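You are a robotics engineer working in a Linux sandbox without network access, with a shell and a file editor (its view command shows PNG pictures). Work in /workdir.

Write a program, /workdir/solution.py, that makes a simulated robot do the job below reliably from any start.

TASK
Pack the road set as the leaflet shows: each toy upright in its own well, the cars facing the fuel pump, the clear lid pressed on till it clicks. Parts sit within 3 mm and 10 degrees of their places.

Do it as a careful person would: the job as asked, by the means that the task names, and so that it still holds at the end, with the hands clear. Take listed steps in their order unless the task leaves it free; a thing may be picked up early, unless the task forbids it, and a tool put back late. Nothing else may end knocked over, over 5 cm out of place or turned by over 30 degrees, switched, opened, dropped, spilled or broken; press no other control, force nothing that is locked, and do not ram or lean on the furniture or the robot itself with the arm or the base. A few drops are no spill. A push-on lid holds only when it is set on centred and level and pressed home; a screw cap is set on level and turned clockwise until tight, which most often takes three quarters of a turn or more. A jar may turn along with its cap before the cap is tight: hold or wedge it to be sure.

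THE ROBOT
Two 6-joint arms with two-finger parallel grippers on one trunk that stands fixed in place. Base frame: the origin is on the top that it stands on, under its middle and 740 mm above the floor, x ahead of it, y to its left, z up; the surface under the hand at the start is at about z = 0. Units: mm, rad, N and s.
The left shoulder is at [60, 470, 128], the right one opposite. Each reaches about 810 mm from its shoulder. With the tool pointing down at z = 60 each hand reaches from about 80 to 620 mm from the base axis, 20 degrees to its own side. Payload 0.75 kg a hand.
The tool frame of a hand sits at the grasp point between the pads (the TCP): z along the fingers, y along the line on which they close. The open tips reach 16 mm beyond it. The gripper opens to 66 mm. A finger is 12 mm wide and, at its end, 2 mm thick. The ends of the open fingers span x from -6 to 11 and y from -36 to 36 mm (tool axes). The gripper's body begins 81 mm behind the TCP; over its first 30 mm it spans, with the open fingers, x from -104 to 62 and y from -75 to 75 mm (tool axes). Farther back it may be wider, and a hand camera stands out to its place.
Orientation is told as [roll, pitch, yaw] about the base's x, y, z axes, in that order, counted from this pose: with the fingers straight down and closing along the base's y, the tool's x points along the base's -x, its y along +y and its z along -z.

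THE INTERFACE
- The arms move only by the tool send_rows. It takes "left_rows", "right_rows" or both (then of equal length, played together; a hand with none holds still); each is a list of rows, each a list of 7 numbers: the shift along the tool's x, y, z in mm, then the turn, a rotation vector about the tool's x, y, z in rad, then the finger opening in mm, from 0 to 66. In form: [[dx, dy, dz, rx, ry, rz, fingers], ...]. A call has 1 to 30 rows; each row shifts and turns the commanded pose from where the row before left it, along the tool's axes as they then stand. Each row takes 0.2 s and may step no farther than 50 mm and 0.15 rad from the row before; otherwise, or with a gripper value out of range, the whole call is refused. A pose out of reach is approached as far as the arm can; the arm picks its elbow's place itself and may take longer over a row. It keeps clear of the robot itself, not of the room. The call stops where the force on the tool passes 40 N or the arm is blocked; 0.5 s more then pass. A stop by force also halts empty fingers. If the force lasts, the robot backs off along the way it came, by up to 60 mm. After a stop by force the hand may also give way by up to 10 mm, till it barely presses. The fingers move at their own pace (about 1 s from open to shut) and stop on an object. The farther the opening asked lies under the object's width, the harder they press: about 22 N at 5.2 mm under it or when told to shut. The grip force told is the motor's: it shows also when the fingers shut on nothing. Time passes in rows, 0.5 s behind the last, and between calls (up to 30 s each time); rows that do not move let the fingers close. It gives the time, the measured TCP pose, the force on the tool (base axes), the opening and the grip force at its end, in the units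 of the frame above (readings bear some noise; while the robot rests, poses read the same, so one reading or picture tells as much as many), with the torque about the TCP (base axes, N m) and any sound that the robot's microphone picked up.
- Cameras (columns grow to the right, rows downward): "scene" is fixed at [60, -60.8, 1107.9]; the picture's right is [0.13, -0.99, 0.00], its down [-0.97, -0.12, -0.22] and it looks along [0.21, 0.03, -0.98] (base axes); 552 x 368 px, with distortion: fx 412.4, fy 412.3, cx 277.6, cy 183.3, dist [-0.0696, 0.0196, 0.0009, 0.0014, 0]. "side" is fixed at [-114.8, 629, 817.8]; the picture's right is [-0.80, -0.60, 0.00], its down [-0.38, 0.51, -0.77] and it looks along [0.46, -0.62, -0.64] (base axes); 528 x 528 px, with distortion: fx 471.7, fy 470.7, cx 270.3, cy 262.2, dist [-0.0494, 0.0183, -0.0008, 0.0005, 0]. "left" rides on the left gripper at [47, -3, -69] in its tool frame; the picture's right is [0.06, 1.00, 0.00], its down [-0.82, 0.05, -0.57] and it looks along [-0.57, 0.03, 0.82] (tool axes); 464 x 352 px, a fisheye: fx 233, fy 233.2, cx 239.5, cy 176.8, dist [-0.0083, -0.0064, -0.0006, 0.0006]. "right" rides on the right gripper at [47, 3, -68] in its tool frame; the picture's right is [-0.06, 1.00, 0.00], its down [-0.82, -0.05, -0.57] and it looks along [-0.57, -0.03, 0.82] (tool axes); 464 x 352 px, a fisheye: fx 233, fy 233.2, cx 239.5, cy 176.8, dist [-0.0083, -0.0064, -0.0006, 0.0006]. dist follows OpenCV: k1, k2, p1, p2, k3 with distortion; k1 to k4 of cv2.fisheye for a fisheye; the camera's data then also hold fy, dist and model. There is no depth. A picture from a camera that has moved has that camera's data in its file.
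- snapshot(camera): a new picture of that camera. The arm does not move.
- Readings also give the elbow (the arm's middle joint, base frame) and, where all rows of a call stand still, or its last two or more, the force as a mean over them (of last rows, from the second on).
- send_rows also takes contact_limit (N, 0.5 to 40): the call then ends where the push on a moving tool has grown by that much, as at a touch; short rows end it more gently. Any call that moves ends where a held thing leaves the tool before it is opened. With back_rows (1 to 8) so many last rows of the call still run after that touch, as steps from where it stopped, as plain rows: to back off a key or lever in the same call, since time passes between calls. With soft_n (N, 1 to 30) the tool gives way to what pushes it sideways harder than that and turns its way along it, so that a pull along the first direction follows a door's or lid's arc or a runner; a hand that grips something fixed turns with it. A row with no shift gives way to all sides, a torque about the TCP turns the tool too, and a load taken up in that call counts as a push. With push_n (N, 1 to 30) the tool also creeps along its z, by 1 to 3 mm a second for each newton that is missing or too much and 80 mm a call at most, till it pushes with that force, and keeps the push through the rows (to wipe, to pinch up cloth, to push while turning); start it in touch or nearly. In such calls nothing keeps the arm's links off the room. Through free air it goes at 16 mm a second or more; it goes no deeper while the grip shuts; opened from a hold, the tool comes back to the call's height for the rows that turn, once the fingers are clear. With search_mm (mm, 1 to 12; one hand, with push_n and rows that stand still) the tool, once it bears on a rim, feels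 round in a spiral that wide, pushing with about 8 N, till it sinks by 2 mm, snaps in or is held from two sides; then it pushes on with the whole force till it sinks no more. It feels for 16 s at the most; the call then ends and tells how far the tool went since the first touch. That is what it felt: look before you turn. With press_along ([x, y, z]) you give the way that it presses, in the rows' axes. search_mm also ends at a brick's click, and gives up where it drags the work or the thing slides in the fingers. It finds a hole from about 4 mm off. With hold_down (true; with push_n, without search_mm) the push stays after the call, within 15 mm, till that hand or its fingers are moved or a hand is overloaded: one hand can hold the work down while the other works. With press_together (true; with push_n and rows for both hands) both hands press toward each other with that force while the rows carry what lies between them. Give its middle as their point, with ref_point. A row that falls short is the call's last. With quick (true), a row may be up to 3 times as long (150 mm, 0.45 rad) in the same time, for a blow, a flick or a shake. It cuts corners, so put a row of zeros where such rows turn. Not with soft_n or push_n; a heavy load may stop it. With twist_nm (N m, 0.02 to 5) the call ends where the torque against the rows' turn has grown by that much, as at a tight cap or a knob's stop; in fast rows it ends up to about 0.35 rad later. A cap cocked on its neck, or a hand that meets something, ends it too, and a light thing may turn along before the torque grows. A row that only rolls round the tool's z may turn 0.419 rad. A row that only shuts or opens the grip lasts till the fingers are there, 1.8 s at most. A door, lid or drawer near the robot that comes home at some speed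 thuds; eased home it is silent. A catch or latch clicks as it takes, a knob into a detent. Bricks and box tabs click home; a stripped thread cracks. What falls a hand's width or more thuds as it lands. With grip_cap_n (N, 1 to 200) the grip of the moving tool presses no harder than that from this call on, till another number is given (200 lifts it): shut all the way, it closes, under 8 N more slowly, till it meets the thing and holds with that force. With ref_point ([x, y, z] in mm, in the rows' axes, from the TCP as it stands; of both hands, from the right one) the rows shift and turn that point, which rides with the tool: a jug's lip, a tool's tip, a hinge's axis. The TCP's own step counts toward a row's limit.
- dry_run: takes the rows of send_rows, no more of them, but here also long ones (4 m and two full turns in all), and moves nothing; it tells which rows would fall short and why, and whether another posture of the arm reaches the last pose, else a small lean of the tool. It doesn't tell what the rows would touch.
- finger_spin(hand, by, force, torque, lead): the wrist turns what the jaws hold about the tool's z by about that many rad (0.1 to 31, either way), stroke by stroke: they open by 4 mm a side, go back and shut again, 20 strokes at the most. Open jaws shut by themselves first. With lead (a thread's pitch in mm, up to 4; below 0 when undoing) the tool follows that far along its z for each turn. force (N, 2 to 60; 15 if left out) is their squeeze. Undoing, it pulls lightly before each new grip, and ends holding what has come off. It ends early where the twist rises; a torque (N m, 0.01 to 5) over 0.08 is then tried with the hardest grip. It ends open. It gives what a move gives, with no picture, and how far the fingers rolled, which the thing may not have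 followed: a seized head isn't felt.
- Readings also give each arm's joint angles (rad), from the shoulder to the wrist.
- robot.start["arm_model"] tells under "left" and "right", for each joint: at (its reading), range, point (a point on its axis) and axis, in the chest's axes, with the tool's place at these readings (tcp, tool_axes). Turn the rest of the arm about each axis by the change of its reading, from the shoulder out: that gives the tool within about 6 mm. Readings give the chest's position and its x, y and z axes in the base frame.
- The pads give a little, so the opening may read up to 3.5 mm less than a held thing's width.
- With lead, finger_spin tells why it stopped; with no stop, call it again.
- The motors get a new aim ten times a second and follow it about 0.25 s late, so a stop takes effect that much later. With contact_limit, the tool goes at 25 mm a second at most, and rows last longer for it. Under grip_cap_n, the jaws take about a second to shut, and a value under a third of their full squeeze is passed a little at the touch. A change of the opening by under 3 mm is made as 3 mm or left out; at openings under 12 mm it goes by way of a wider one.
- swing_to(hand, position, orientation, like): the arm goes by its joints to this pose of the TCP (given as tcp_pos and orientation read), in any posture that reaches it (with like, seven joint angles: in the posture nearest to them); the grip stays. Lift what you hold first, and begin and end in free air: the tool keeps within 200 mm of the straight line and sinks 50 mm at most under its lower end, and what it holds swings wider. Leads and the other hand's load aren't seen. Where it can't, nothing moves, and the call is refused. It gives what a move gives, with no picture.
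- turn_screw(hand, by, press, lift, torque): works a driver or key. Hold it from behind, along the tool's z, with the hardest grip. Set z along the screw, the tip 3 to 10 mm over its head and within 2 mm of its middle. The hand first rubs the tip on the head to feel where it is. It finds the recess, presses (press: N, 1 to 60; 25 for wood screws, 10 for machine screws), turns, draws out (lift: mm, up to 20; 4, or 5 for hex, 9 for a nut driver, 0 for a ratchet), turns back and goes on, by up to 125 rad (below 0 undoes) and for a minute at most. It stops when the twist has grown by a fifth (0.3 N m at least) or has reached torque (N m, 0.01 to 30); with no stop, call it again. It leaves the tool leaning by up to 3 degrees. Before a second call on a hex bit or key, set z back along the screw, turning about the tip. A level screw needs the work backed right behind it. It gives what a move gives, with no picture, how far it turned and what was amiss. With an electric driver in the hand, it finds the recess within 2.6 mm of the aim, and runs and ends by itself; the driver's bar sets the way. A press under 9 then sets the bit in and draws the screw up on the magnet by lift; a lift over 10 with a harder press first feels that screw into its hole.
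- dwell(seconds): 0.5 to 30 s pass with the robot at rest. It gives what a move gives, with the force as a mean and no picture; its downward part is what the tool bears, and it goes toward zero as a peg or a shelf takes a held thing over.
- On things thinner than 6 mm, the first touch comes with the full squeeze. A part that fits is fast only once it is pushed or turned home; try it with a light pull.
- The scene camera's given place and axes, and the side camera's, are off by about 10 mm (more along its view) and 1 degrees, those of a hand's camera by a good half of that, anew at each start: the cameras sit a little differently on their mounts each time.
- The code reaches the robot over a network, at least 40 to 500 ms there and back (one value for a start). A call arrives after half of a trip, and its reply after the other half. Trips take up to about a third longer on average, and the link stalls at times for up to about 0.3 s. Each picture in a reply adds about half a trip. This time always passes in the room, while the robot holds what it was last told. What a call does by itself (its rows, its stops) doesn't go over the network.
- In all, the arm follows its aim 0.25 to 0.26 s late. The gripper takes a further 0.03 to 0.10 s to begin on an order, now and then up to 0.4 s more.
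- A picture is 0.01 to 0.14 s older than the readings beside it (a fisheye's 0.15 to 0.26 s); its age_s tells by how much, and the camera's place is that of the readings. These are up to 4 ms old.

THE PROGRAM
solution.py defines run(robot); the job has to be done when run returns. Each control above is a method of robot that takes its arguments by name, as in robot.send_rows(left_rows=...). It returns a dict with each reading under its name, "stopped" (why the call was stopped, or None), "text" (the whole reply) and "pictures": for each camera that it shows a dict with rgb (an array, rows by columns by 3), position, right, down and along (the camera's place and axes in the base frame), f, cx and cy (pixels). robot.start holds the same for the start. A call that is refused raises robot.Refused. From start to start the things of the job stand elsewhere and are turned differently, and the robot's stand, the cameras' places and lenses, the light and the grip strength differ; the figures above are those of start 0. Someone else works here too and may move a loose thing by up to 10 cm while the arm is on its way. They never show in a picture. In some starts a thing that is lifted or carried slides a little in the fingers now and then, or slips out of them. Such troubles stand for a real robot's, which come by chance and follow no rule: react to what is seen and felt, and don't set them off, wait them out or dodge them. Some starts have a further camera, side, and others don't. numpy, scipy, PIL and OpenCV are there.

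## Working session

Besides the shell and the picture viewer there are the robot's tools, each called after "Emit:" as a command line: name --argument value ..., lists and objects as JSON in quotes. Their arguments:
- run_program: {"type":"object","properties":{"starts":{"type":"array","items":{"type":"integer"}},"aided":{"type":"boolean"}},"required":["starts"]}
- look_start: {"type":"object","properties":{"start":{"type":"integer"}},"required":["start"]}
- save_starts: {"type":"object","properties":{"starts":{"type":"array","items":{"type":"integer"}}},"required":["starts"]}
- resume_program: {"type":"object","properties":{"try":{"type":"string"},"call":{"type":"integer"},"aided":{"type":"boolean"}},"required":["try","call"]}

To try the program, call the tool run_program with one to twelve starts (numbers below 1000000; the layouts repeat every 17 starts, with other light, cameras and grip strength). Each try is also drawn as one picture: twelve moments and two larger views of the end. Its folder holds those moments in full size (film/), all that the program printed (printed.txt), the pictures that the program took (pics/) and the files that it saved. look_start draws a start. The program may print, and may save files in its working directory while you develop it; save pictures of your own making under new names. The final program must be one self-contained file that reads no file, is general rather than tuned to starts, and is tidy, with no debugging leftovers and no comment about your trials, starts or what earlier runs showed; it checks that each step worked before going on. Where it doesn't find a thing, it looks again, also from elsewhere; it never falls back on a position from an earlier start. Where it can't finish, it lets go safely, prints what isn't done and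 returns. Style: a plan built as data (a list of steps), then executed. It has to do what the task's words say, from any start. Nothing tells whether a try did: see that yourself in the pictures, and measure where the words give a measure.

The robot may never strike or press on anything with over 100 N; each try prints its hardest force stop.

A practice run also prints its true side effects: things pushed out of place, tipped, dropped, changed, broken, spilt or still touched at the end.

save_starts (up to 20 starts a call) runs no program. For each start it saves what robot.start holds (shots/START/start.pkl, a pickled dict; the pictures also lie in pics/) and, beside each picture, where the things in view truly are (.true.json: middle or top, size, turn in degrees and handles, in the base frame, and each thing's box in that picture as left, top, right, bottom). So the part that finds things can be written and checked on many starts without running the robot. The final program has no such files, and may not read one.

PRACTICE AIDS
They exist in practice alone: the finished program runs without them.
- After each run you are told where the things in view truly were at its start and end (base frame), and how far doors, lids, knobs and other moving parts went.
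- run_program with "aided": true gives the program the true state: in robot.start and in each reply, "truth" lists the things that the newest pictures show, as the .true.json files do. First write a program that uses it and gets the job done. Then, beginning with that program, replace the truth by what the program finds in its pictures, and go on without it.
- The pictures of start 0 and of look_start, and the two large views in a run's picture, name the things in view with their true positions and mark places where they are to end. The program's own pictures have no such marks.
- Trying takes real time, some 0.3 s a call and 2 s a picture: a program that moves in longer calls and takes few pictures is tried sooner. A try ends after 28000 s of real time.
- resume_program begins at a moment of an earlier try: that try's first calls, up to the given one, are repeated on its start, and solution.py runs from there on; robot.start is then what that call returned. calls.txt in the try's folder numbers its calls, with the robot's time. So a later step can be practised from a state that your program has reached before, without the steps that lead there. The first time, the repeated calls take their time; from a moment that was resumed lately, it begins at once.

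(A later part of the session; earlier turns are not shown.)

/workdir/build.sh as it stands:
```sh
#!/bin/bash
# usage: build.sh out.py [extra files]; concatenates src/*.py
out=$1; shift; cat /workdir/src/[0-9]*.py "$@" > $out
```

Emit:
run_program --starts '[662507,794394,25655,797269,464087,509750,622665,284230,965880,56398,276481,380097]'

```text
start 662507: the program ran to its end; ended at 921 s after 451 calls; force stops 0; side effects: none; picture: runs/030_start662507/film.png
truly, at the start (base frame, mm): road set base middle [355.0, 66.0, 20.0], turned -91.0 degrees; traffic cone middle [481.0, -146.0, 31.0], turned -87.0 degrees; traffic cone middle [485.0, -233.0, 31.0], turned -176.0 degrees; traffic cone middle [422.0, -287.0, 31.0], turned 145.0 degrees; traffic cone middle [413.0, -354.0, 31.0], turned -153.0 degrees; stop sign middle [480.0, -76.0, 37.0], turned 21.0 degrees; arrow sign middle [393.0, -201.0, 37.0], turned 36.0 degrees; road barrier middle [299.0, -181.0, 28.0], turned 173.0 degrees; toy drum middle [373.0, -271.0, 28.0], turned -91.0 degrees; road barrier middle [349.0, -374.0, 28.0], turned 43.0 degrees; toy drum middle [490.0, -381.0, 28.0], turned 11.0 degrees; traffic light middle [357.0, -320.0, 39.0], turned 15.0 degrees; little red car middle [283.0, -271.0, 24.0], turned 142.0 degrees; little blue car middle [146.0, -253.0, 15.0], turned -110.0 degrees; little green car middle [56.0, -103.0, 15.0], turned -176.0 degrees; fuel pump middle [97.0, 29.0, 28.0], turned -136.0 degrees
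truly, at the end (base frame, mm): road set base middle [354.0, 64.0, 20.0], turned -91.0 degrees; traffic cone middle [408.0, -2.0, 35.0], turned -1.0 degrees; traffic cone middle [407.0, -46.0, 35.0], turned -91.0 degrees; traffic cone middle [410.0, 172.0, 35.0], turned -1.0 degrees; traffic cone middle [410.0, 130.0, 35.0], turned 179.0 degrees; stop sign middle [409.0, 85.0, 41.0], turned 89.0 degrees; arrow sign middle [409.0, 41.0, 41.0], turned -91.0 degrees; road barrier middle [356.0, 162.0, 32.0], turned -92.0 degrees; toy drum middle [355.0, 108.0, 32.0], turned -119.0 degrees; road barrier middle [352.0, -33.0, 32.0], turned 89.0 degrees; toy drum middle [352.0, 20.0, 32.0], turned 19.0 degrees; traffic light middle [354.0, 65.0, 43.0], turned 179.0 degrees; little red car middle [302.0, 163.0, 28.0], turned -91.0 degrees; little blue car middle [300.0, 92.0, 28.0], turned -91.0 degrees; little green car middle [300.0, 20.0, 28.0], turned -91.0 degrees; fuel pump middle [299.0, -44.0, 41.0], turned -91.0 degrees
The set is packed and the lid has clicked home.

start 794394: the program ran to its end; ended at 1081 s after 592 calls; force stops 0; side effects: none; picture: runs/030_start794394/film.png
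truly, at the start (base frame, mm): road set base middle [354.0, 20.0, 20.0], turned -90.0 degrees; traffic cone middle [496.0, -103.0, 31.0], turned -97.0 degrees; traffic cone middle [328.0, -360.0, 31.0], turned 1.0 degrees; traffic cone middle [466.0, -445.0, 27.0], turned -129.0 degrees; traffic cone middle [454.0, -384.0, 31.0], turned -75.0 degrees; stop sign middle [442.0, -164.0, 37.0], turned -63.0 degrees; arrow sign middle [423.0, -316.0, 37.0], turned 153.0 degrees; road barrier middle [339.0, -194.0, 28.0], turned 77.0 degrees; toy drum middle [300.0, -459.0, 13.0], turned -5.0 degrees; road barrier middle [304.0, -295.0, 28.0], turned -84.0 degrees; toy drum middle [395.0, -235.0, 28.0], turned -21.0 degrees; traffic light middle [357.0, -322.0, 39.0], turned 163.0 degrees; little red car middle [168.0, -335.0, 21.0], turned -61.0 degrees; little blue car middle [204.0, -89.0, 24.0], turned -22.0 degrees; little green car middle [186.0, -34.0, 24.0], turned -5.0 degrees; fuel pump middle [253.0, -331.0, 37.0], turned 168.0 degrees
truly, at the end (base frame, mm): road set base middle [353.0, 19.0, 20.0], turned -90.0 degrees; traffic cone middle [407.0, -46.0, 35.0], turned -90.0 degrees; traffic cone middle [408.0, 86.0, 35.0], turned 0.0 degrees; traffic cone middle [407.0, 130.0, 35.0], turned 0.0 degrees; traffic cone middle [408.0, -91.0, 35.0], turned -180.0 degrees; stop sign middle [407.0, 40.0, 41.0], turned 90.0 degrees; arrow sign middle [406.0, -4.0, 41.0], turned -90.0 degrees; road barrier middle [354.0, -79.0, 32.0], turned 91.0 degrees; toy drum middle [354.0, -25.0, 32.0], turned 169.0 degrees; road barrier middle [352.0, 117.0, 32.0], turned 90.0 degrees; toy drum middle [353.0, 62.0, 32.0], turned 128.0 degrees; traffic light middle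 [352.0, 18.0, 43.0], turned 0.0 degrees; little red car middle [298.0, 117.0, 28.0], turned -90.0 degrees; little blue car middle [299.0, 45.0, 28.0], turned -91.0 degrees; little green car middle [300.0, -28.0, 28.0], turned -90.0 degrees; fuel pump middle [299.0, -92.0, 41.0], turned -90.0 degrees
pack toy 2 of the leaflet's step 2: the right arm was stopped: stopped in row 26 (right hand): the held thing left the tool; the commanded pose is now the measured one
pack toy 4 of the leaflet's step 2: row 11 steps farther than a row can; nothing moved
pack toy 3 of the leaflet's step 6: the right arm was stopped: stopped in row 6 (right hand): the held thing left the tool; the commanded pose is now the measured one
The set is packed and the lid has clicked home.

start 25655: the program ran to its end; ended at 1045 s after 564 calls; force stops 0; side effects: none; picture: runs/030_start25655/film.png
truly, at the start (base frame, mm): road set base middle [354.0, 20.0, 20.0], turned -90.0 degrees; traffic cone middle [485.0, 36.0, 31.0], turned -22.0 degrees; traffic cone middle [481.0, -321.0, 31.0], turned -172.0 degrees; traffic cone middle [377.0, -325.0, 31.0], turned 8.0 degrees; traffic cone middle [348.0, -428.0, 31.0], turned 79.0 degrees; stop sign middle [378.0, -200.0, 37.0], turned -121.0 degrees; arrow sign middle [490.0, -372.0, 37.0], turned -16.0 degrees; road barrier middle [484.0, -102.0, 28.0], turned -120.0 degrees; toy drum middle [493.0, -263.0, 28.0], turned -1.0 degrees; road barrier middle [350.0, -375.0, 28.0], turned -3.0 degrees; toy drum middle [425.0, -383.0, 28.0], turned 99.0 degrees; traffic light middle [343.0, -281.0, 39.0], turned -180.0 degrees; little red car middle [207.0, -332.0, 24.0], turned 4.0 degrees; little blue car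 middle [216.0, -96.0, 24.0], turned -170.0 degrees; little green car middle [110.0, 54.0, 15.0], turned 90.0 degrees; fuel pump middle [226.0, -222.0, 37.0], turned 87.0 degrees
truly, at the end (base frame, mm): road set base middle [353.0, 19.0, 20.0], turned -90.0 degrees; traffic cone middle [408.0, 129.0, 35.0], turned 0.0 degrees; traffic cone middle [406.0, -91.0, 35.0], turned 1.0 degrees; traffic cone middle [407.0, -46.0, 35.0], turned 180.0 degrees; traffic cone middle [407.0, 86.0, 35.0], turned 90.0 degrees; stop sign middle [407.0, 41.0, 41.0], turned 90.0 degrees; arrow sign middle [407.0, -3.0, 41.0], turned 90.0 degrees; road barrier middle [352.0, 117.0, 32.0], turned -90.0 degrees; toy drum middle [353.0, -24.0, 32.0], turned -11.0 degrees; road barrier middle [353.0, -80.0, 32.0], turned 90.0 degrees; toy drum middle [353.0, 63.0, 32.0], turned -91.0 degrees; traffic light middle [352.0, 19.0, 43.0], turned 90.0 degrees; little red car middle [299.0, 117.0, 28.0], turned -90.0 degrees; little blue car middle [299.0, 46.0, 28.0], turned -90.0 degrees; little green car middle [299.0, -26.0, 28.0], turned -89.0 degrees; fuel pump middle [299.0, -91.0, 41.0], turned 89.0 degrees
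pack toy 4 of the leaflet's step 2: the right arm was stopped: stopped in row 4 (right hand): the held thing left the tool; the commanded pose is now the measured one
pack toy 4 of the leaflet's step 2: the fingers missed the cone
pack toy 4 of the leaflet's step 2: the left arm was stopped: stopped in row 18 (left hand): the held thing left the tool; the commanded pose is now the measured one
pack toy 2 of the leaflet's step 5: the right arm was stopped: stopped in row 7 (right hand): the held thing left the tool; the commanded pose is now the measured one
The set is packed and the lid has clicked home.

start 797269: the program ran to its end; ended at 917 s after 464 calls; force stops 0; side effects: none; picture: runs/030_start797269/film.png
truly, at the start (base frame, mm): road set base middle [354.0, 20.0, 20.0], turned -90.0 degrees; traffic cone middle [473.0, -164.0, 31.0], turned -140.0 degrees; traffic cone middle [454.0, -248.0, 31.0], turned -93.0 degrees; traffic cone middle [420.0, -425.0, 31.0], turned 152.0 degrees; traffic cone middle [387.0, -358.0, 31.0], turned 16.0 degrees; stop sign middle [394.0, -166.0, 37.0], turned -57.0 degrees; arrow sign middle [413.0, -286.0, 37.0], turned -12.0 degrees; road barrier middle [459.0, -209.0, 28.0], turned -179.0 degrees; toy drum middle [532.0, -248.0, 13.0], turned -90.0 degrees; road barrier middle [304.0, -295.0, 28.0], turned -84.0 degrees; toy drum middle [494.0, -454.0, 13.0], turned 0.0 degrees; traffic light middle [496.0, -325.0, 39.0], turned 129.0 degrees; little red car middle [209.0, -113.0, 24.0], turned -37.0 degrees; little blue car middle [122.0, -44.0, 15.0], turned -154.0 degrees; little green car middle [205.0, -34.0, 24.0], turned 159.0 degrees; fuel pump middle [127.0, -186.0,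 11.0], turned 13.0 degrees
truly, at the end (base frame, mm): road set base middle [353.0, 19.0, 20.0], turned -90.0 degrees; traffic cone middle [407.0, -91.0, 35.0], turned -91.0 degrees; traffic cone middle [408.0, -46.0, 35.0], turned -90.0 degrees; traffic cone middle [408.0, 130.0, 35.0], turned 90.0 degrees; traffic cone middle [408.0, 86.0, 35.0], turned -180.0 degrees; stop sign middle [408.0, 42.0, 41.0], turned 90.0 degrees; arrow sign middle [407.0, -2.0, 41.0], turned 90.0 degrees; road barrier middle [353.0, -79.0, 32.0], turned -90.0 degrees; toy drum middle [353.0, -24.0, 32.0], turned -79.0 degrees; road barrier middle [353.0, 116.0, 32.0], turned -90.0 degrees; toy drum middle [354.0, 62.0, 32.0], turned -123.0 degrees; traffic light middle [354.0, 20.0, 43.0], turned -90.0 degrees; little red car middle [299.0, 117.0, 28.0], turned -90.0 degrees; little blue car middle [298.0, 46.0, 28.0], turned -90.0 degrees; little green car middle [298.0, -28.0, 28.0], turned -90.0 degrees; fuel pump middle [298.0, -92.0, 41.0], turned 90.0 degrees
pack toy 2 of the leaflet's step 2: the cone is not where it was
The set is packed and the lid has clicked home.

start 464087: the program ran to its end; ended at 857 s after 463 calls; force stops 0; side effects: none; picture: runs/030_start464087/film.png
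truly, at the start (base frame, mm): road set base middle [354.0, 20.0, 20.0], turned -90.0 degrees; traffic cone middle [408.0, -190.0, 31.0], turned -7.0 degrees; traffic cone middle [406.0, -317.0, 31.0], turned -19.0 degrees; traffic cone middle [382.0, -378.0, 31.0], turned -112.0 degrees; traffic cone middle [466.0, -341.0, 31.0], turned 118.0 degrees; stop sign middle [487.0, 80.0, 37.0], turned 64.0 degrees; arrow sign middle [472.0, -265.0, 37.0], turned -178.0 degrees; road barrier middle [343.0, -209.0, 28.0], turned -78.0 degrees; toy drum middle [506.0, -465.0, 13.0], turned 12.0 degrees; road barrier middle [304.0, -295.0, 28.0], turned -84.0 degrees; toy drum middle [382.0, -269.0, 28.0], turned -58.0 degrees; traffic light middle [414.0, -424.0, 39.0], turned -122.0 degrees; little red car middle [97.0, -215.0, 15.0], turned -14.0 degrees; little blue car middle [191.0, -176.0, 24.0], turned 50.0 degrees; little green car middle [122.0, -19.0, 15.0], turned -97.0 degrees; fuel pump middle [217.0, -483.0, 11.0], turned -119.0 degrees
truly, at the end (base frame, mm): road set base middle [353.0, 21.0, 20.0], turned -90.0 degrees; traffic cone middle [407.0, 131.0, 35.0], turned 88.0 degrees; traffic cone middle [408.0, 87.0, 35.0], turned 90.0 degrees; traffic cone middle [408.0, -46.0, 35.0], turned -179.0 degrees; traffic cone middle [408.0, -89.0, 35.0], turned -91.0 degrees; stop sign middle [408.0, 42.0, 41.0], turned 89.0 degrees; arrow sign middle [407.0, -2.0, 41.0], turned -90.0 degrees; road barrier middle [354.0, -78.0, 32.0], turned -90.0 degrees; toy drum middle [352.0, -22.0, 32.0], turned 168.0 degrees; road barrier middle [354.0, 119.0, 32.0], turned 90.0 degrees; toy drum middle [354.0, 65.0, 32.0], turned -88.0 degrees; traffic light middle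 [354.0, 21.0, 43.0], turned -180.0 degrees; little red car middle [298.0, 118.0, 28.0], turned -90.0 degrees; little blue car middle [299.0, 47.0, 28.0], turned -90.0 degrees; little green car middle [299.0, -26.0, 28.0], turned -90.0 degrees; fuel pump middle [300.0, -90.0, 41.0], turned -90.0 degrees
pack toy 1 of the leaflet's step 2: the right arm was stopped: stopped in row 16 (right hand): the held thing left the tool; the commanded pose is now the measured one
The set is packed and the lid has clicked home.

start 509750: the program ran to its end; ended at 956 s after 452 calls; force stops 0; side effects: none; picture: runs/030_start509750/film.png
truly, at the start (base frame, mm): road set base middle [354.0, 20.0, 20.0], turned -90.0 degrees; traffic cone middle [486.0, -67.0, 31.0], turned 19.0 degrees; traffic cone middle [454.0, -248.0, 31.0], turned -93.0 degrees; traffic cone middle [454.0, -316.0, 31.0], turned -84.0 degrees; traffic cone middle [467.0, -422.0, 31.0], turned 69.0 degrees; stop sign middle [347.0, -159.0, 37.0], turned 43.0 degrees; arrow sign middle [359.0, -347.0, 37.0], turned -81.0 degrees; road barrier middle [482.0, 25.0, 28.0], turned -91.0 degrees; toy drum middle [379.0, -294.0, 28.0], turned -118.0 degrees; road barrier middle [462.0, -364.0, 28.0], turned 173.0 degrees; toy drum middle [390.0, -414.0, 28.0], turned 48.0 degrees; traffic light middle [335.0, -391.0, 39.0], turned 128.0 degrees; little red car middle [106.0, -215.0, 15.0], turned 90.0 degrees; little blue car middle [189.0, -422.0, 24.0], turned -122.0 degrees; little green car middle [91.0, 62.0, 15.0], turned 129.0 degrees; fuel pump middle [185.0, -270.0, 37.0], turned -32.0 degrees
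truly, at the end (base frame, mm): road set base middle [354.0, 20.0, 20.0], turned -90.0 degrees; traffic cone middle [408.0, 131.0, 35.0], turned 90.0 degrees; traffic cone middle [408.0, -45.0, 35.0], turned -91.0 degrees; traffic cone middle [408.0, -89.0, 35.0], turned 91.0 degrees; traffic cone middle [409.0, 87.0, 35.0], turned 90.0 degrees; stop sign middle [409.0, 42.0, 41.0], turned -90.0 degrees; arrow sign middle [408.0, -3.0, 41.0], turned 90.0 degrees; road barrier middle [354.0, 118.0, 32.0], turned -90.0 degrees; toy drum middle [353.0, -25.0, 32.0], turned -60.0 degrees; road barrier middle [355.0, -78.0, 32.0], turned 90.0 degrees; toy drum middle [353.0, 64.0, 32.0], turned 0.0 degrees; traffic light middle [354.0, 20.0, 43.0], turned 0.0 degrees; little red car middle [300.0, 117.0, 28.0], turned -90.0 degrees; little blue car middle [301.0, 46.0, 28.0], turned -90.0 degrees; little green car middle [300.0, -27.0, 28.0], turned -90.0 degrees; fuel pump middle [301.0, -89.0, 41.0], turned -90.0 degrees
The set is packed and the lid has clicked home.

start 622665: the program ran to its end; ended at 1005 s after 509 calls; force stops 0; side effects: none; picture: runs/030_start622665/film.png
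truly, at the start (base frame, mm): road set base middle [354.0, 20.0, 20.0], turned -90.0 degrees; traffic cone middle [476.0, -26.0, 31.0], turned -112.0 degrees; traffic cone middle [513.0, -423.0, 22.0], turned 90.0 degrees; traffic cone middle [441.0, -469.0, 9.0], turned -159.0 degrees; traffic cone middle [479.0, -350.0, 31.0], turned 11.0 degrees; stop sign middle [441.0, -216.0, 37.0], turned 31.0 degrees; arrow sign middle [379.0, -248.0, 37.0], turned -81.0 degrees; road barrier middle [341.0, -184.0, 28.0], turned -172.0 degrees; toy drum middle [359.0, -346.0, 28.0], turned 120.0 degrees; road barrier middle [304.0, -329.0, 28.0], turned 108.0 degrees; toy drum middle [302.0, -259.0, 28.0], turned -154.0 degrees; traffic light middle [329.0, -410.0, 39.0], turned -113.0 degrees; little red car middle [88.0, -303.0, 15.0], turned -96.0 degrees; little blue car middle [178.0, -303.0, 24.0], turned 146.0 degrees; little green car middle [188.0, -162.0, 24.0], turned 66.0 degrees; fuel pump middle [93.0, -227.0, 28.0], turned 27.0 degrees
truly, at the end (base frame, mm): road set base middle [354.0, 20.0, 20.0], turned -90.0 degrees; traffic cone middle [407.0, 130.0, 35.0], turned -90.0 degrees; traffic cone middle [409.0, 86.0, 35.0], turned 90.0 degrees; traffic cone middle [408.0, -90.0, 35.0], turned -90.0 degrees; traffic cone middle [408.0, -46.0, 35.0], turned 90.0 degrees; stop sign middle [409.0, 41.0, 41.0], turned 90.0 degrees; arrow sign middle [408.0, -3.0, 41.0], turned 89.0 degrees; road barrier middle [354.0, -79.0, 32.0], turned -91.0 degrees; toy drum middle [353.0, 64.0, 32.0], turned 75.0 degrees; road barrier middle [354.0, 117.0, 32.0], turned -91.0 degrees; toy drum middle [353.0, -25.0, 32.0], turned -90.0 degrees; traffic light middle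 [354.0, 20.0, 43.0], turned 180.0 degrees; little red car middle [299.0, 119.0, 28.0], turned -90.0 degrees; little blue car middle [299.0, 46.0, 28.0], turned -90.0 degrees; little green car middle [300.0, -25.0, 28.0], turned -90.0 degrees; fuel pump middle [300.0, -90.0, 41.0], turned 90.0 degrees
pack toy 2 of the leaflet's step 6: the right arm was stopped: stopped in row 7 (right hand): the held thing left the tool; the commanded pose is now the measured one
pack toy 2 of the leaflet's step 6: the right arm was stopped: stopped in row 6 (right hand): the held thing left the tool; the commanded pose is now the measured one
The set is packed and the lid has clicked home.

start 284230: the program ran to its end; ended at 1034 s after 491 calls; force stops 0; side effects: none; picture: runs/030_start284230/film.png
truly, at the start (base frame, mm): road set base middle [354.0, 20.0, 20.0], turned -90.0 degrees; traffic cone middle [478.0, -119.0, 31.0], turned -157.0 degrees; traffic cone middle [430.0, -273.0, 31.0], turned 107.0 degrees; traffic cone middle [366.0, -418.0, 31.0], turned -126.0 degrees; traffic cone middle [465.0, -474.0, 9.0], turned 14.0 degrees; stop sign middle [429.0, -182.0, 37.0], turned -131.0 degrees; arrow sign middle [497.0, -299.0, 37.0], turned 80.0 degrees; road barrier middle [318.0, -160.0, 28.0], turned -147.0 degrees; toy drum middle [328.0, -247.0, 28.0], turned 16.0 degrees; road barrier middle [318.0, -340.0, 28.0], turned -73.0 degrees; toy drum middle [421.0, -367.0, 28.0], turned 7.0 degrees; traffic light middle [497.0, -395.0, 39.0], turned -79.0 degrees; little red car middle [223.0, -356.0, 24.0], turned -3.0 degrees; little blue car middle [246.0, -229.0, 24.0], turned -141.0 degrees; little green car middle [219.0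, 161.0, 24.0], turned 128.0 degrees; fuel pump middle [88.0, -212.0, 28.0], turned -136.0 degrees
truly, at the end (base frame, mm): road set base middle [353.0, 20.0, 20.0], turned -90.0 degrees; traffic cone middle [408.0, 130.0, 35.0], turned -88.0 degrees; traffic cone middle [408.0, 86.0, 35.0], turned -90.0 degrees; traffic cone middle [408.0, -46.0, 35.0], turned 90.0 degrees; traffic cone middle [407.0, -90.0, 35.0], turned -90.0 degrees; stop sign middle [408.0, 42.0, 41.0], turned 90.0 degrees; arrow sign middle [408.0, -2.0, 41.0], turned 90.0 degrees; road barrier middle [352.0, -78.0, 32.0], turned -90.0 degrees; toy drum middle [353.0, -24.0, 32.0], turned 89.0 degrees; road barrier middle [354.0, 119.0, 32.0], turned -91.0 degrees; toy drum middle [353.0, 65.0, 32.0], turned -23.0 degrees; traffic light middle [353.0, 21.0, 43.0], turned -90.0 degrees; little red car middle [299.0, 118.0, 28.0], turned -90.0 degrees; little blue car middle [299.0, 46.0, 28.0], turned -91.0 degrees; little green car middle [299.0, -26.0, 28.0], turned -90.0 degrees; fuel pump middle [298.0, -90.0, 41.0], turned -90.0 degrees
press the lid on: the lid would not go over the base's wall
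The set is packed and the lid has clicked home.

start 965880: the program ran to its end; ended at 1039 s after 471 calls; force stops 0; side effects: none; picture: runs/030_start965880/film.png
truly, at the start (base frame, mm): road set base middle [406.0, 43.0, 20.0], turned 92.0 degrees; traffic cone middle [497.0, -217.0, 31.0], turned -22.0 degrees; traffic cone middle [454.0, -248.0, 31.0], turned -93.0 degrees; traffic cone middle [429.0, -316.0, 31.0], turned -55.0 degrees; traffic cone middle [474.0, -399.0, 31.0], turned 61.0 degrees; stop sign middle [480.0, -143.0, 37.0], turned -50.0 degrees; arrow sign middle [430.0, -364.0, 37.0], turned -5.0 degrees; road barrier middle [321.0, -149.0, 28.0], turned -50.0 degrees; toy drum middle [335.0, -298.0, 28.0], turned 125.0 degrees; road barrier middle [341.0, -358.0, 28.0], turned 90.0 degrees; toy drum middle [371.0, -428.0, 28.0], turned -167.0 degrees; traffic light middle [298.0, -406.0, 39.0], turned -165.0 degrees; little red car middle [219.0, -331.0, 24.0], turned 79.0 degrees; little blue car middle [144.0, 72.0, 15.0], turned 40.0 degrees; little green car middle [144.0, -161.0, 13.0], turned 97.0 degrees; fuel pump middle [123.0, -317.0, 28.0], turned -22.0 degrees
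truly, at the end (base frame, mm): road set base middle [405.0, 43.0, 20.0], turned 92.0 degrees; traffic cone middle [357.0, -68.0, 35.0], turned 2.0 degrees; traffic cone middle [354.0, -25.0, 35.0], turned -177.0 degrees; traffic cone middle [349.0, 107.0, 35.0], turned 92.0 degrees; traffic cone middle [346.0, 151.0, 35.0], turned 94.0 degrees; stop sign middle [352.0, 18.0, 41.0], turned 92.0 degrees; arrow sign middle [351.0, 63.0, 41.0], turned 92.0 degrees; road barrier middle [402.0, 141.0, 32.0], turned 92.0 degrees; toy drum middle [404.0, 86.0, 32.0], turned -83.0 degrees; road barrier middle [409.0, -56.0, 32.0], turned -88.0 degrees; toy drum middle [407.0, -2.0, 32.0], turned 36.0 degrees; traffic light middle [405.0, 42.0, 43.0], turned 3.0 degrees; little red car middle [463.0, -53.0, 28.0], turned 92.0 degrees; little blue car middle [461.0, 18.0, 28.0], turned 92.0 degrees; little green car middle [458.0, 91.0, 28.0], turned 92.0 degrees; fuel pump middle [455.0, 154.0, 41.0], turned -87.0 degrees
The set is packed and the lid has clicked home.

start 56398: the program ran to its end; ended at 925 s after 491 calls; force stops 0; side effects: none; picture: runs/030_start56398/film.png
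truly, at the start (base frame, mm): road set base middle [354.0, -30.0, 20.0], turned -90.0 degrees; traffic cone middle [494.0, -192.0, 31.0], turned 20.0 degrees; traffic cone middle [476.0, -349.0, 31.0], turned 126.0 degrees; traffic cone middle [425.0, -366.0, 31.0], turned 165.0 degrees; traffic cone middle [458.0, -475.0, 31.0], turned -47.0 degrees; stop sign middle [494.0, -143.0, 37.0], turned -1.0 degrees; arrow sign middle [328.0, -288.0, 37.0], turned -70.0 degrees; road barrier middle [395.0, -232.0, 28.0], turned -11.0 degrees; toy drum middle [384.0, -303.0, 28.0], turned 136.0 degrees; road barrier middle [310.0, -387.0, 28.0], turned 93.0 degrees; toy drum middle [393.0, -478.0, 28.0], turned -144.0 degrees; traffic light middle [342.0, -441.0, 39.0], turned 161.0 degrees; little red car middle [184.0, -115.0, 24.0], turned 159.0 degrees; little blue car middle [113.0, -20.0, 15.0], turned 126.0 degrees; little green car middle [144.0, -220.0, 13.0], turned -104.0 degrees; fuel pump middle [237.0, -386.0, 37.0], turned 89.0 degrees
truly, at the end (base frame, mm): road set base middle [354.0, -30.0, 20.0], turned -90.0 degrees; traffic cone middle [408.0, -140.0, 35.0], turned 179.0 degrees; traffic cone middle [408.0, 80.0, 35.0], turned -90.0 degrees; traffic cone middle [408.0, 36.0, 35.0], turned -90.0 degrees; traffic cone middle [408.0, -96.0, 35.0], turned -178.0 degrees; stop sign middle [407.0, -9.0, 41.0], turned 90.0 degrees; arrow sign middle [407.0, -52.0, 41.0], turned 90.0 degrees; road barrier middle [353.0, -129.0, 32.0], turned 90.0 degrees; toy drum middle [353.0, 14.0, 32.0], turned 54.0 degrees; road barrier middle [353.0, 68.0, 32.0], turned -90.0 degrees; toy drum middle [353.0, -75.0, 32.0], turned -53.0 degrees; traffic light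 middle [354.0, -30.0, 43.0], turned 0.0 degrees; little red car middle [299.0, 67.0, 28.0], turned -90.0 degrees; little blue car middle [299.0, -5.0, 28.0], turned -90.0 degrees; little green car middle [299.0, -77.0, 28.0], turned -90.0 degrees; fuel pump middle [300.0, -140.0, 41.0], turned 89.0 degrees
pack toy 3 of the leaflet's step 6: the right arm was stopped: stopped in row 9 (right hand): the held thing left the tool; the commanded pose is now the measured one
The set is packed and the lid has clicked home.

start 276481: the program ran to its end; ended at 901 s after 481 calls; force stops 0; side effects: none; picture: runs/030_start276481/film.png
truly, at the start (base frame, mm): road set base middle [385.0, 29.0, 20.0], turned -103.0 degrees; traffic cone middle [353.0, -176.0, 31.0], turned 113.0 degrees; traffic cone middle [497.0, -408.0, 31.0], turned 2.0 degrees; traffic cone middle [478.0, -313.0, 31.0], turned -124.0 degrees; traffic cone middle [430.0, -329.0, 31.0], turned -32.0 degrees; stop sign middle [396.0, -204.0, 37.0], turned 0.0 degrees; arrow sign middle [305.0, -320.0, 37.0], turned -158.0 degrees; road barrier middle [304.0, -200.0, 28.0], turned -96.0 degrees; toy drum middle [398.0, -468.0, 13.0], turned -4.0 degrees; road barrier middle [424.0, -259.0, 28.0], turned -114.0 degrees; toy drum middle [344.0, -389.0, 28.0], turned -164.0 degrees; traffic light middle [470.0, -256.0, 39.0], turned 45.0 degrees; little red car middle [209.0, -95.0, 24.0], turned -148.0 degrees; little blue car middle [197.0, 115.0, 24.0], turned 61.0 degrees; little green car middle [81.0, -138.0, 15.0], turned -1.0 degrees; fuel pump middle [269.0, -403.0, 37.0], turned -99.0 degrees
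truly, at the end (base frame, mm): road set base middle [384.0, 28.0, 20.0], turned -103.0 degrees; traffic cone middle [462.0, 123.0, 35.0], turned 167.0 degrees; traffic cone middle [452.0, 80.0, 35.0], turned -13.0 degrees; traffic cone middle [411.0, -91.0, 35.0], turned 77.0 degrees; traffic cone middle [422.0, -48.0, 35.0], turned -13.0 degrees; stop sign middle [442.0, 37.0, 41.0], turned 77.0 degrees; arrow sign middle [432.0, -5.0, 41.0], turned -103.0 degrees; road barrier middle [407.0, 124.0, 32.0], turned 77.0 degrees; toy drum middle [373.0, -14.0, 32.0], turned -115.0 degrees; road barrier middle [361.0, -68.0, 32.0], turned -103.0 degrees; toy drum middle [393.0, 70.0, 32.0], turned 171.0 degrees; traffic light middle [384.0, 28.0, 43.0], turned 167.0 degrees; little red car middle [354.0, 135.0, 28.0], turned -103.0 degrees; little blue car middle [337.0, 66.0, 28.0], turned -103.0 degrees; little green car middle [320.0, -5.0, 28.0], turned -103.0 degrees; fuel pump middle [306.0, -66.0, 41.0], turned -103.0 degrees
press the lid on: the left arm was stopped: stopped in row 1 (left hand): the held thing left the tool; the commanded pose is now the measured one
press the lid on: the left arm was stopped: stopped in row 1 (left hand): the held thing left the tool; the commanded pose is now the measured one
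The set is packed and the lid has clicked home.

start 380097: the program ran to its end; ended at 959 s after 463 calls; force stops 0; side effects: none; picture: runs/030_start380097/film.png
truly, at the start (base frame, mm): road set base middle [354.0, 20.0, 20.0], turned -90.0 degrees; traffic cone middle [489.0, -148.0, 31.0], turned -118.0 degrees; traffic cone middle [445.0, -390.0, 31.0], turned -86.0 degrees; traffic cone middle [436.0, -272.0, 31.0], turned 83.0 degrees; traffic cone middle [428.0, -474.0, 9.0], turned 0.0 degrees; stop sign middle [400.0, -185.0, 37.0], turned 158.0 degrees; arrow sign middle [357.0, -335.0, 37.0], turned 175.0 degrees; road barrier middle [312.0, -174.0, 28.0], turned 54.0 degrees; toy drum middle [376.0, -425.0, 28.0], turned 89.0 degrees; road barrier middle [313.0, -279.0, 28.0], turned 40.0 degrees; toy drum middle [296.0, -344.0, 28.0], turned -125.0 degrees; traffic light middle [429.0, -347.0, 39.0], turned 138.0 degrees; little red car middle [186.0, -367.0, 24.0], turned 17.0 degrees; little blue car middle [268.0, -412.0, 24.0], turned 102.0 degrees; little green car middle [218.0, -19.0, 24.0], turned -31.0 degrees; fuel pump middle [27.0, -119.0, 28.0], turned -138.0 degrees
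truly, at the end (base frame, mm): road set base middle [354.0, 19.0, 20.0], turned -90.0 degrees; traffic cone middle [409.0, -46.0, 35.0], turned 0.0 degrees; traffic cone middle [409.0, 86.0, 35.0], turned -90.0 degrees; traffic cone middle [408.0, 130.0, 35.0], turned -177.0 degrees; traffic cone middle [408.0, -91.0, 35.0], turned -90.0 degrees; stop sign middle [407.0, 41.0, 41.0], turned -90.0 degrees; arrow sign middle [408.0, -3.0, 41.0], turned 90.0 degrees; road barrier middle [355.0, -78.0, 32.0], turned 90.0 degrees; toy drum middle [354.0, 63.0, 32.0], turned 59.0 degrees; road barrier middle [354.0, 117.0, 32.0], turned -90.0 degrees; toy drum middle [354.0, -25.0, 32.0], turned 109.0 degrees; traffic light middle [354.0, 20.0, 43.0], turned -90.0 degrees; little red car middle [299.0, 117.0, 28.0], turned -90.0 degrees; little blue car middle [300.0, 46.0, 28.0], turned -91.0 degrees; little green car middle [301.0, -27.0, 28.0], turned -90.0 degrees; fuel pump middle [301.0, -90.0, 41.0], turned 90.0 degrees
The set is packed and the lid has clicked home.
```

```bash
cd /workdir; ./build.sh solution.py dev.py; cat su.py n1.py fin.py | head -70
```

```text
from lib import *
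import pickle,sys,glob
np.set_printoptions(suppress=True,linewidth=250,formatter={'float':lambda x:f'{x:.1f}'})
def d6(v): return '['+' '.join(f'{x:.1f}' for x in v[:3])+'|'+' '.join(f'{x/DEG:.0f}' for x in v[3:])+']'
# su.py RUNS [-v]: one line per transfer (only the eventful ones without -v)
for run in sorted(glob.glob('runs/'+sys.argv[1])):
    st,log,notes=pickle.load(open(run+'/log.pkl','rb'));lines=[''];packed=[]
    for i,tag,d in notes:
        if tag=='plan': lines.append(f"{i} {d['name'][:7]} {d['arm'][0]} ro{-np.arcsin(d['tool'][2,0])/DEG:.0f}{' RESCUE%d'%d['rescue'] if 'rescue' in d else '' if d['well'] else ' STAGE'}")
        elif tag in('seat','lid seat'): lines[-1]+=f" {d6(d['off'])}"
        elif tag=='lid hover': lines[-1]+=' h'
        elif tag=='press': lines[-1]+=f" press:{d['heard']}"
        elif tag=='released': lines[-1]+=' IN'
        elif tag=='track' and d['packed']: packed.append((d['merit'],d['name']))
        elif tag=='stock':
            if len(packed)>14: lines.append(f"   {i} stock min {' '.join(f'{n}:{m:.2f}' for m,n in sorted(packed[-15:])[:3])} missing {d['missing']}")
            packed=[]
        elif tag=='survey' and d['missing']: lines.append(f"   survey missing {d['missing']}")
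        elif tag=='trouble': lines.append(f"   {i} !! {d['text'][:90]}"+('\n'+d['trace'][-500:] if d.get('trace') else ''))
        if tag=='plan': packed=[]
    print(run,'transfers',sum(n[1]=='plan' for n in notes),'staged',sum('STAGE' in l for l in lines))
    for l,nx in zip(lines,lines[1:]+['']):
        if l and('-v' in sys.argv or '!!' in nx or not(l.endswith('STAGE') or l.endswith('IN') and l.count('[')==1)): print(' ',l)
from load import *
import sys
TN={'cone':'traffic cone','barrier':'road barrier','drum':'toy drum','red car':'little red car','blue car':'little blue car','green car':'little green car'}
def f(v): return '('+','.join(f'{x:.0f}' for x in v)+')'
def truth(log,i,name,c):
    for j in range(min(i,len(log)-1),-1,-1):
        T=[t for t in log[j][2].get('truth',[]) if t['name']==TN.get(name,name)]
        if T:
            t=min(T,key=lambda t:np.linalg.norm(np.array(t['centre'])-c));return f"T{f(t['centre'])} t{t['tilt']} y{t['yaw']:.0f}"
def est(name,p):
    k=KINDS.get(name,HANDLE);return apply(p,k.centre),f"{f(apply(p,k.centre))} t{np.degrees(np.arccos(np.clip(p[2,2],-1,1))):.0f}"
if __name__=='__main__':
  run,a,b=sys.argv[1],int(sys.argv[2]),int(sys.argv[3]);only=sys.argv[4:]
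  st,log,notes=pickle.load(open(f'runs/{run}/log.pkl','rb'))
  for i,t,d in notes:
    if not a<=i<=b: continue
    if t=='stock':
        s=[]
        for n,p,w in d['world']['toys']:
            if w is None and(n in only or abs(p[0,3]-354)<100 and abs(p[1,3]-20)<155): c,e=est(n,p);s.append(f'{n} {e} {truth(log,i-1,n,c)}')
        print(i,'stock',s,'missing',d['missing'],[(round(m,2),n,f(p)) for m,n,p in d.get('hints',[]) if n in d['missing']][:3])
    elif t in('held','track'):
        if d['name'] in only and not(d.get('packed') and d['merit']>0.4): c,e=est(d['name'],d['pose']);print(i,t,d['name'],e,f"m{d['merit']:.2f}",'packed'*bool(d.get('packed')),truth(log,i-1,d['name'],c))
    elif t=='trouble': print(i,'!!',d['text'][:70])
    elif t=='plan': print(i,'PLAN',d['name'],d['arm'],f"w{d['width']:.1f} c{d['cost']:.1f}",'R' if 'rescue' in d else 'W' if d['well'] else 'S','tool',f(d['tool'][:3,3]),'y',d['tool'][:3,1].round(1))
    elif t=='grip': print(i,f"grip {d['width']:.1f} want {d['want']:.1f}")
    elif t=='at': print(i,'at',f(d['want'][:3,3]),'miss',d['miss'][:3].round(1))
from lib import *
import pickle,sys,glob
# last truth of each run: toys' offsets from their seats
for run in sorted(glob.glob('runs/'+sys.argv[1])):
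    st,log,notes=pickle.load(open(run+'/log.pkl','rb'))
    T=[l[2]['truth'] for l in log if l[0]=='snapshot' and l[2].get('truth')]
    out={}
    for tr in T[-12:]:
        for t in tr:
            if 'car' in t['name'] or t['tilt']>1: out[(t['name'],round(t['centre'][1]/20))]=(t['name'][-9:],t['centre'][2],t['tilt'],t['foot_top_z'])
    print(run,list(out.values()))
```

Emit:
run_program --starts '[794394,284230,25655,276481]' --aided true

```text
start 794394: the program ran to its end; ended at 901 s after 493 calls; force stops 0; side effects: none; picture: runs/031_start794394/film.png
truly, at the start (base frame, mm): road set base middle [354.0, 20.0, 20.0], turned -90.0 degrees; traffic cone middle [496.0, -103.0, 31.0], turned -97.0 degrees; traffic cone middle [328.0, -360.0, 31.0], turned 1.0 degrees; traffic cone middle [466.0, -445.0, 27.0], turned -129.0 degrees; traffic cone middle [454.0, -384.0, 31.0], turned -75.0 degrees; stop sign middle [442.0, -164.0, 37.0], turned -63.0 degrees; arrow sign middle [423.0, -316.0, 37.0], turned 153.0 degrees; road barrier middle [339.0, -194.0, 28.0], turned 77.0 degrees; toy drum middle [300.0, -459.0, 13.0], turned -5.0 degrees; road barrier middle [304.0, -295.0, 28.0], turned -84.0 degrees; toy drum middle [395.0, -235.0, 28.0], turned -21.0 degrees; traffic light middle [357.0, -322.0, 39.0], turned 163.0 degrees; little red car middle [168.0, -335.0, 21.0], turned -61.0 degrees; little blue car middle [204.0, -89.0, 24.0], turned -22.0 degrees; little green car middle [186.0, -34.0, 24.0], turned -5.0 degrees; fuel pump middle [253.0, -331.0, 37.0], turned 168.0 degrees
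truly, at the end (base frame, mm): road set base middle [352.0, 20.0, 20.0], turned -90.0 degrees; traffic cone middle [407.0, -45.0, 35.0], turned -90.0 degrees; traffic cone middle [406.0, 87.0, 35.0], turned 1.0 degrees; traffic cone middle [408.0, 131.0, 35.0], turned 0.0 degrees; traffic cone middle [407.0, -90.0, 35.0], turned -2.0 degrees; stop sign middle [406.0, 42.0, 41.0], turned 90.0 degrees; arrow sign middle [406.0, -2.0, 41.0], turned -89.0 degrees; road barrier middle [353.0, -78.0, 32.0], turned 90.0 degrees; toy drum middle [352.0, -24.0, 32.0], turned 169.0 degrees; road barrier middle [353.0, 118.0, 32.0], turned 89.0 degrees; toy drum middle [352.0, 64.0, 32.0], turned 118.0 degrees; traffic light middle [352.0, 20.0, 43.0], turned 0.0 degrees; little red car middle [298.0, 119.0, 28.0], turned -90.0 degrees; little blue car middle [298.0, 47.0, 28.0], turned -90.0 degrees; little green car middle [299.0, -25.0, 28.0], turned -90.0 degrees; fuel pump middle [299.0, -89.0, 41.0], turned -90.0 degrees
The set is packed and the lid has clicked home.

start 284230: the program ran to its end; ended at 930 s after 447 calls; force stops 0; side effects: none; picture: runs/031_start284230/film.png
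truly, at the start (base frame, mm): road set base middle [354.0, 20.0, 20.0], turned -90.0 degrees; traffic cone middle [478.0, -119.0, 31.0], turned -157.0 degrees; traffic cone middle [430.0, -273.0, 31.0], turned 107.0 degrees; traffic cone middle [366.0, -418.0, 31.0], turned -126.0 degrees; traffic cone middle [465.0, -474.0, 9.0], turned 14.0 degrees; stop sign middle [429.0, -182.0, 37.0], turned -131.0 degrees; arrow sign middle [497.0, -299.0, 37.0], turned 80.0 degrees; road barrier middle [318.0, -160.0, 28.0], turned -147.0 degrees; toy drum middle [328.0, -247.0, 28.0], turned 16.0 degrees; road barrier middle [318.0, -340.0, 28.0], turned -73.0 degrees; toy drum middle [421.0, -367.0, 28.0], turned 7.0 degrees; traffic light middle [497.0, -395.0, 39.0], turned -79.0 degrees; little red car middle [223.0, -356.0, 24.0], turned -3.0 degrees; little blue car middle [246.0, -229.0, 24.0], turned -141.0 degrees; little green car middle [219.0, 161.0, 24.0], turned 128.0 degrees; fuel pump middle [88.0, -212.0, 28.0], turned -136.0 degrees
truly, at the end (base frame, mm): road set base middle [354.0, 20.0, 20.0], turned -90.0 degrees; traffic cone middle [408.0, 130.0, 35.0], turned -90.0 degrees; traffic cone middle [408.0, 85.0, 35.0], turned -89.0 degrees; traffic cone middle [408.0, -46.0, 35.0], turned 91.0 degrees; traffic cone middle [408.0, -91.0, 35.0], turned -90.0 degrees; stop sign middle [407.0, 42.0, 41.0], turned 90.0 degrees; arrow sign middle [408.0, -1.0, 41.0], turned 90.0 degrees; road barrier middle [354.0, -78.0, 32.0], turned -90.0 degrees; toy drum middle [354.0, 65.0, 32.0], turned -53.0 degrees; road barrier middle [354.0, 119.0, 32.0], turned -90.0 degrees; toy drum middle [354.0, -24.0, 32.0], turned 53.0 degrees; traffic light middle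 [354.0, 21.0, 43.0], turned -90.0 degrees; little red car middle [299.0, 117.0, 28.0], turned -90.0 degrees; little blue car middle [299.0, 45.0, 28.0], turned -90.0 degrees; little green car middle [299.0, -26.0, 28.0], turned -90.0 degrees; fuel pump middle [300.0, -90.0, 41.0], turned -89.0 degrees
The set is packed and the lid has clicked home.

start 25655: the program ran to its end; ended at 841 s after 455 calls; force stops 0; side effects: none; picture: runs/031_start25655/film.png
truly, at the start (base frame, mm): road set base middle [354.0, 20.0, 20.0], turned -90.0 degrees; traffic cone middle [485.0, 36.0, 31.0], turned -22.0 degrees; traffic cone middle [481.0, -321.0, 31.0], turned -172.0 degrees; traffic cone middle [377.0, -325.0, 31.0], turned 8.0 degrees; traffic cone middle [348.0, -428.0, 31.0], turned 79.0 degrees; stop sign middle [378.0, -200.0, 37.0], turned -121.0 degrees; arrow sign middle [490.0, -372.0, 37.0], turned -16.0 degrees; road barrier middle [484.0, -102.0, 28.0], turned -120.0 degrees; toy drum middle [493.0, -263.0, 28.0], turned -1.0 degrees; road barrier middle [350.0, -375.0, 28.0], turned -3.0 degrees; toy drum middle [425.0, -383.0, 28.0], turned 99.0 degrees; traffic light middle [343.0, -281.0, 39.0], turned -180.0 degrees; little red car middle [207.0, -332.0, 24.0], turned 4.0 degrees; little blue car middle [216.0, -96.0, 24.0], turned -170.0 degrees; little green car middle [110.0, 54.0, 15.0], turned 90.0 degrees; fuel pump middle [226.0, -222.0, 37.0], turned 87.0 degrees
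truly, at the end (base frame, mm): road set base middle [353.0, 19.0, 20.0], turned -90.0 degrees; traffic cone middle [409.0, 129.0, 35.0], turned 0.0 degrees; traffic cone middle [408.0, -91.0, 35.0], turned 0.0 degrees; traffic cone middle [407.0, -47.0, 35.0], turned 179.0 degrees; traffic cone middle [407.0, 84.0, 35.0], turned 90.0 degrees; stop sign middle [408.0, 41.0, 41.0], turned 90.0 degrees; arrow sign middle [406.0, -4.0, 41.0], turned 90.0 degrees; road barrier middle [354.0, 117.0, 32.0], turned -90.0 degrees; toy drum middle [353.0, -25.0, 32.0], turned 161.0 degrees; road barrier middle [353.0, -80.0, 32.0], turned 89.0 degrees; toy drum middle [354.0, 63.0, 32.0], turned 49.0 degrees; traffic light middle [353.0, 18.0, 43.0], turned 90.0 degrees; little red car middle [299.0, 117.0, 28.0], turned -91.0 degrees; little blue car middle [300.0, 44.0, 28.0], turned -90.0 degrees; little green car middle [300.0, -27.0, 28.0], turned -90.0 degrees; fuel pump middle [300.0, -91.0, 41.0], turned 90.0 degrees
The set is packed and the lid has clicked home.

start 276481: the program ran to its end; ended at 847 s after 450 calls; force stops 0; side effects: none; picture: runs/031_start276481/film.png
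truly, at the start (base frame, mm): road set base middle [385.0, 29.0, 20.0], turned -103.0 degrees; traffic cone middle [353.0, -176.0, 31.0], turned 113.0 degrees; traffic cone middle [497.0, -408.0, 31.0], turned 2.0 degrees; traffic cone middle [478.0, -313.0, 31.0], turned -124.0 degrees; traffic cone middle [430.0, -329.0, 31.0], turned -32.0 degrees; stop sign middle [396.0, -204.0, 37.0], turned 0.0 degrees; arrow sign middle [305.0, -320.0, 37.0], turned -158.0 degrees; road barrier middle [304.0, -200.0, 28.0], turned -96.0 degrees; toy drum middle [398.0, -468.0, 13.0], turned -4.0 degrees; road barrier middle [424.0, -259.0, 28.0], turned -114.0 degrees; toy drum middle [344.0, -389.0, 28.0], turned -164.0 degrees; traffic light middle [470.0, -256.0, 39.0], turned 45.0 degrees; little red car middle [209.0, -95.0, 24.0], turned -148.0 degrees; little blue car middle [197.0, 115.0, 24.0], turned 61.0 degrees; little green car middle [81.0, -138.0, 15.0], turned -1.0 degrees; fuel pump middle [269.0, -403.0, 37.0], turned -99.0 degrees
truly, at the end (base frame, mm): road set base middle [383.0, 27.0, 20.0], turned -104.0 degrees; traffic cone middle [463.0, 121.0, 35.0], turned 166.0 degrees; traffic cone middle [452.0, 79.0, 35.0], turned -13.0 degrees; traffic cone middle [411.0, -92.0, 35.0], turned 76.0 degrees; traffic cone middle [421.0, -49.0, 35.0], turned -13.0 degrees; stop sign middle [442.0, 36.0, 41.0], turned 77.0 degrees; arrow sign middle [431.0, -7.0, 41.0], turned -103.0 degrees; road barrier middle [407.0, 122.0, 32.0], turned -104.0 degrees; toy drum middle [374.0, -14.0, 32.0], turned -113.0 degrees; road barrier middle [361.0, -68.0, 32.0], turned -104.0 degrees; toy drum middle [394.0, 69.0, 32.0], turned 150.0 degrees; traffic light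 middle [384.0, 28.0, 43.0], turned 166.0 degrees; little red car middle [355.0, 134.0, 28.0], turned -104.0 degrees; little blue car middle [337.0, 66.0, 28.0], turned -104.0 degrees; little green car middle [320.0, -5.0, 28.0], turned -103.0 degrees; fuel pump middle [305.0, -67.0, 41.0], turned -104.0 degrees
The set is packed and the lid has clicked home.
```

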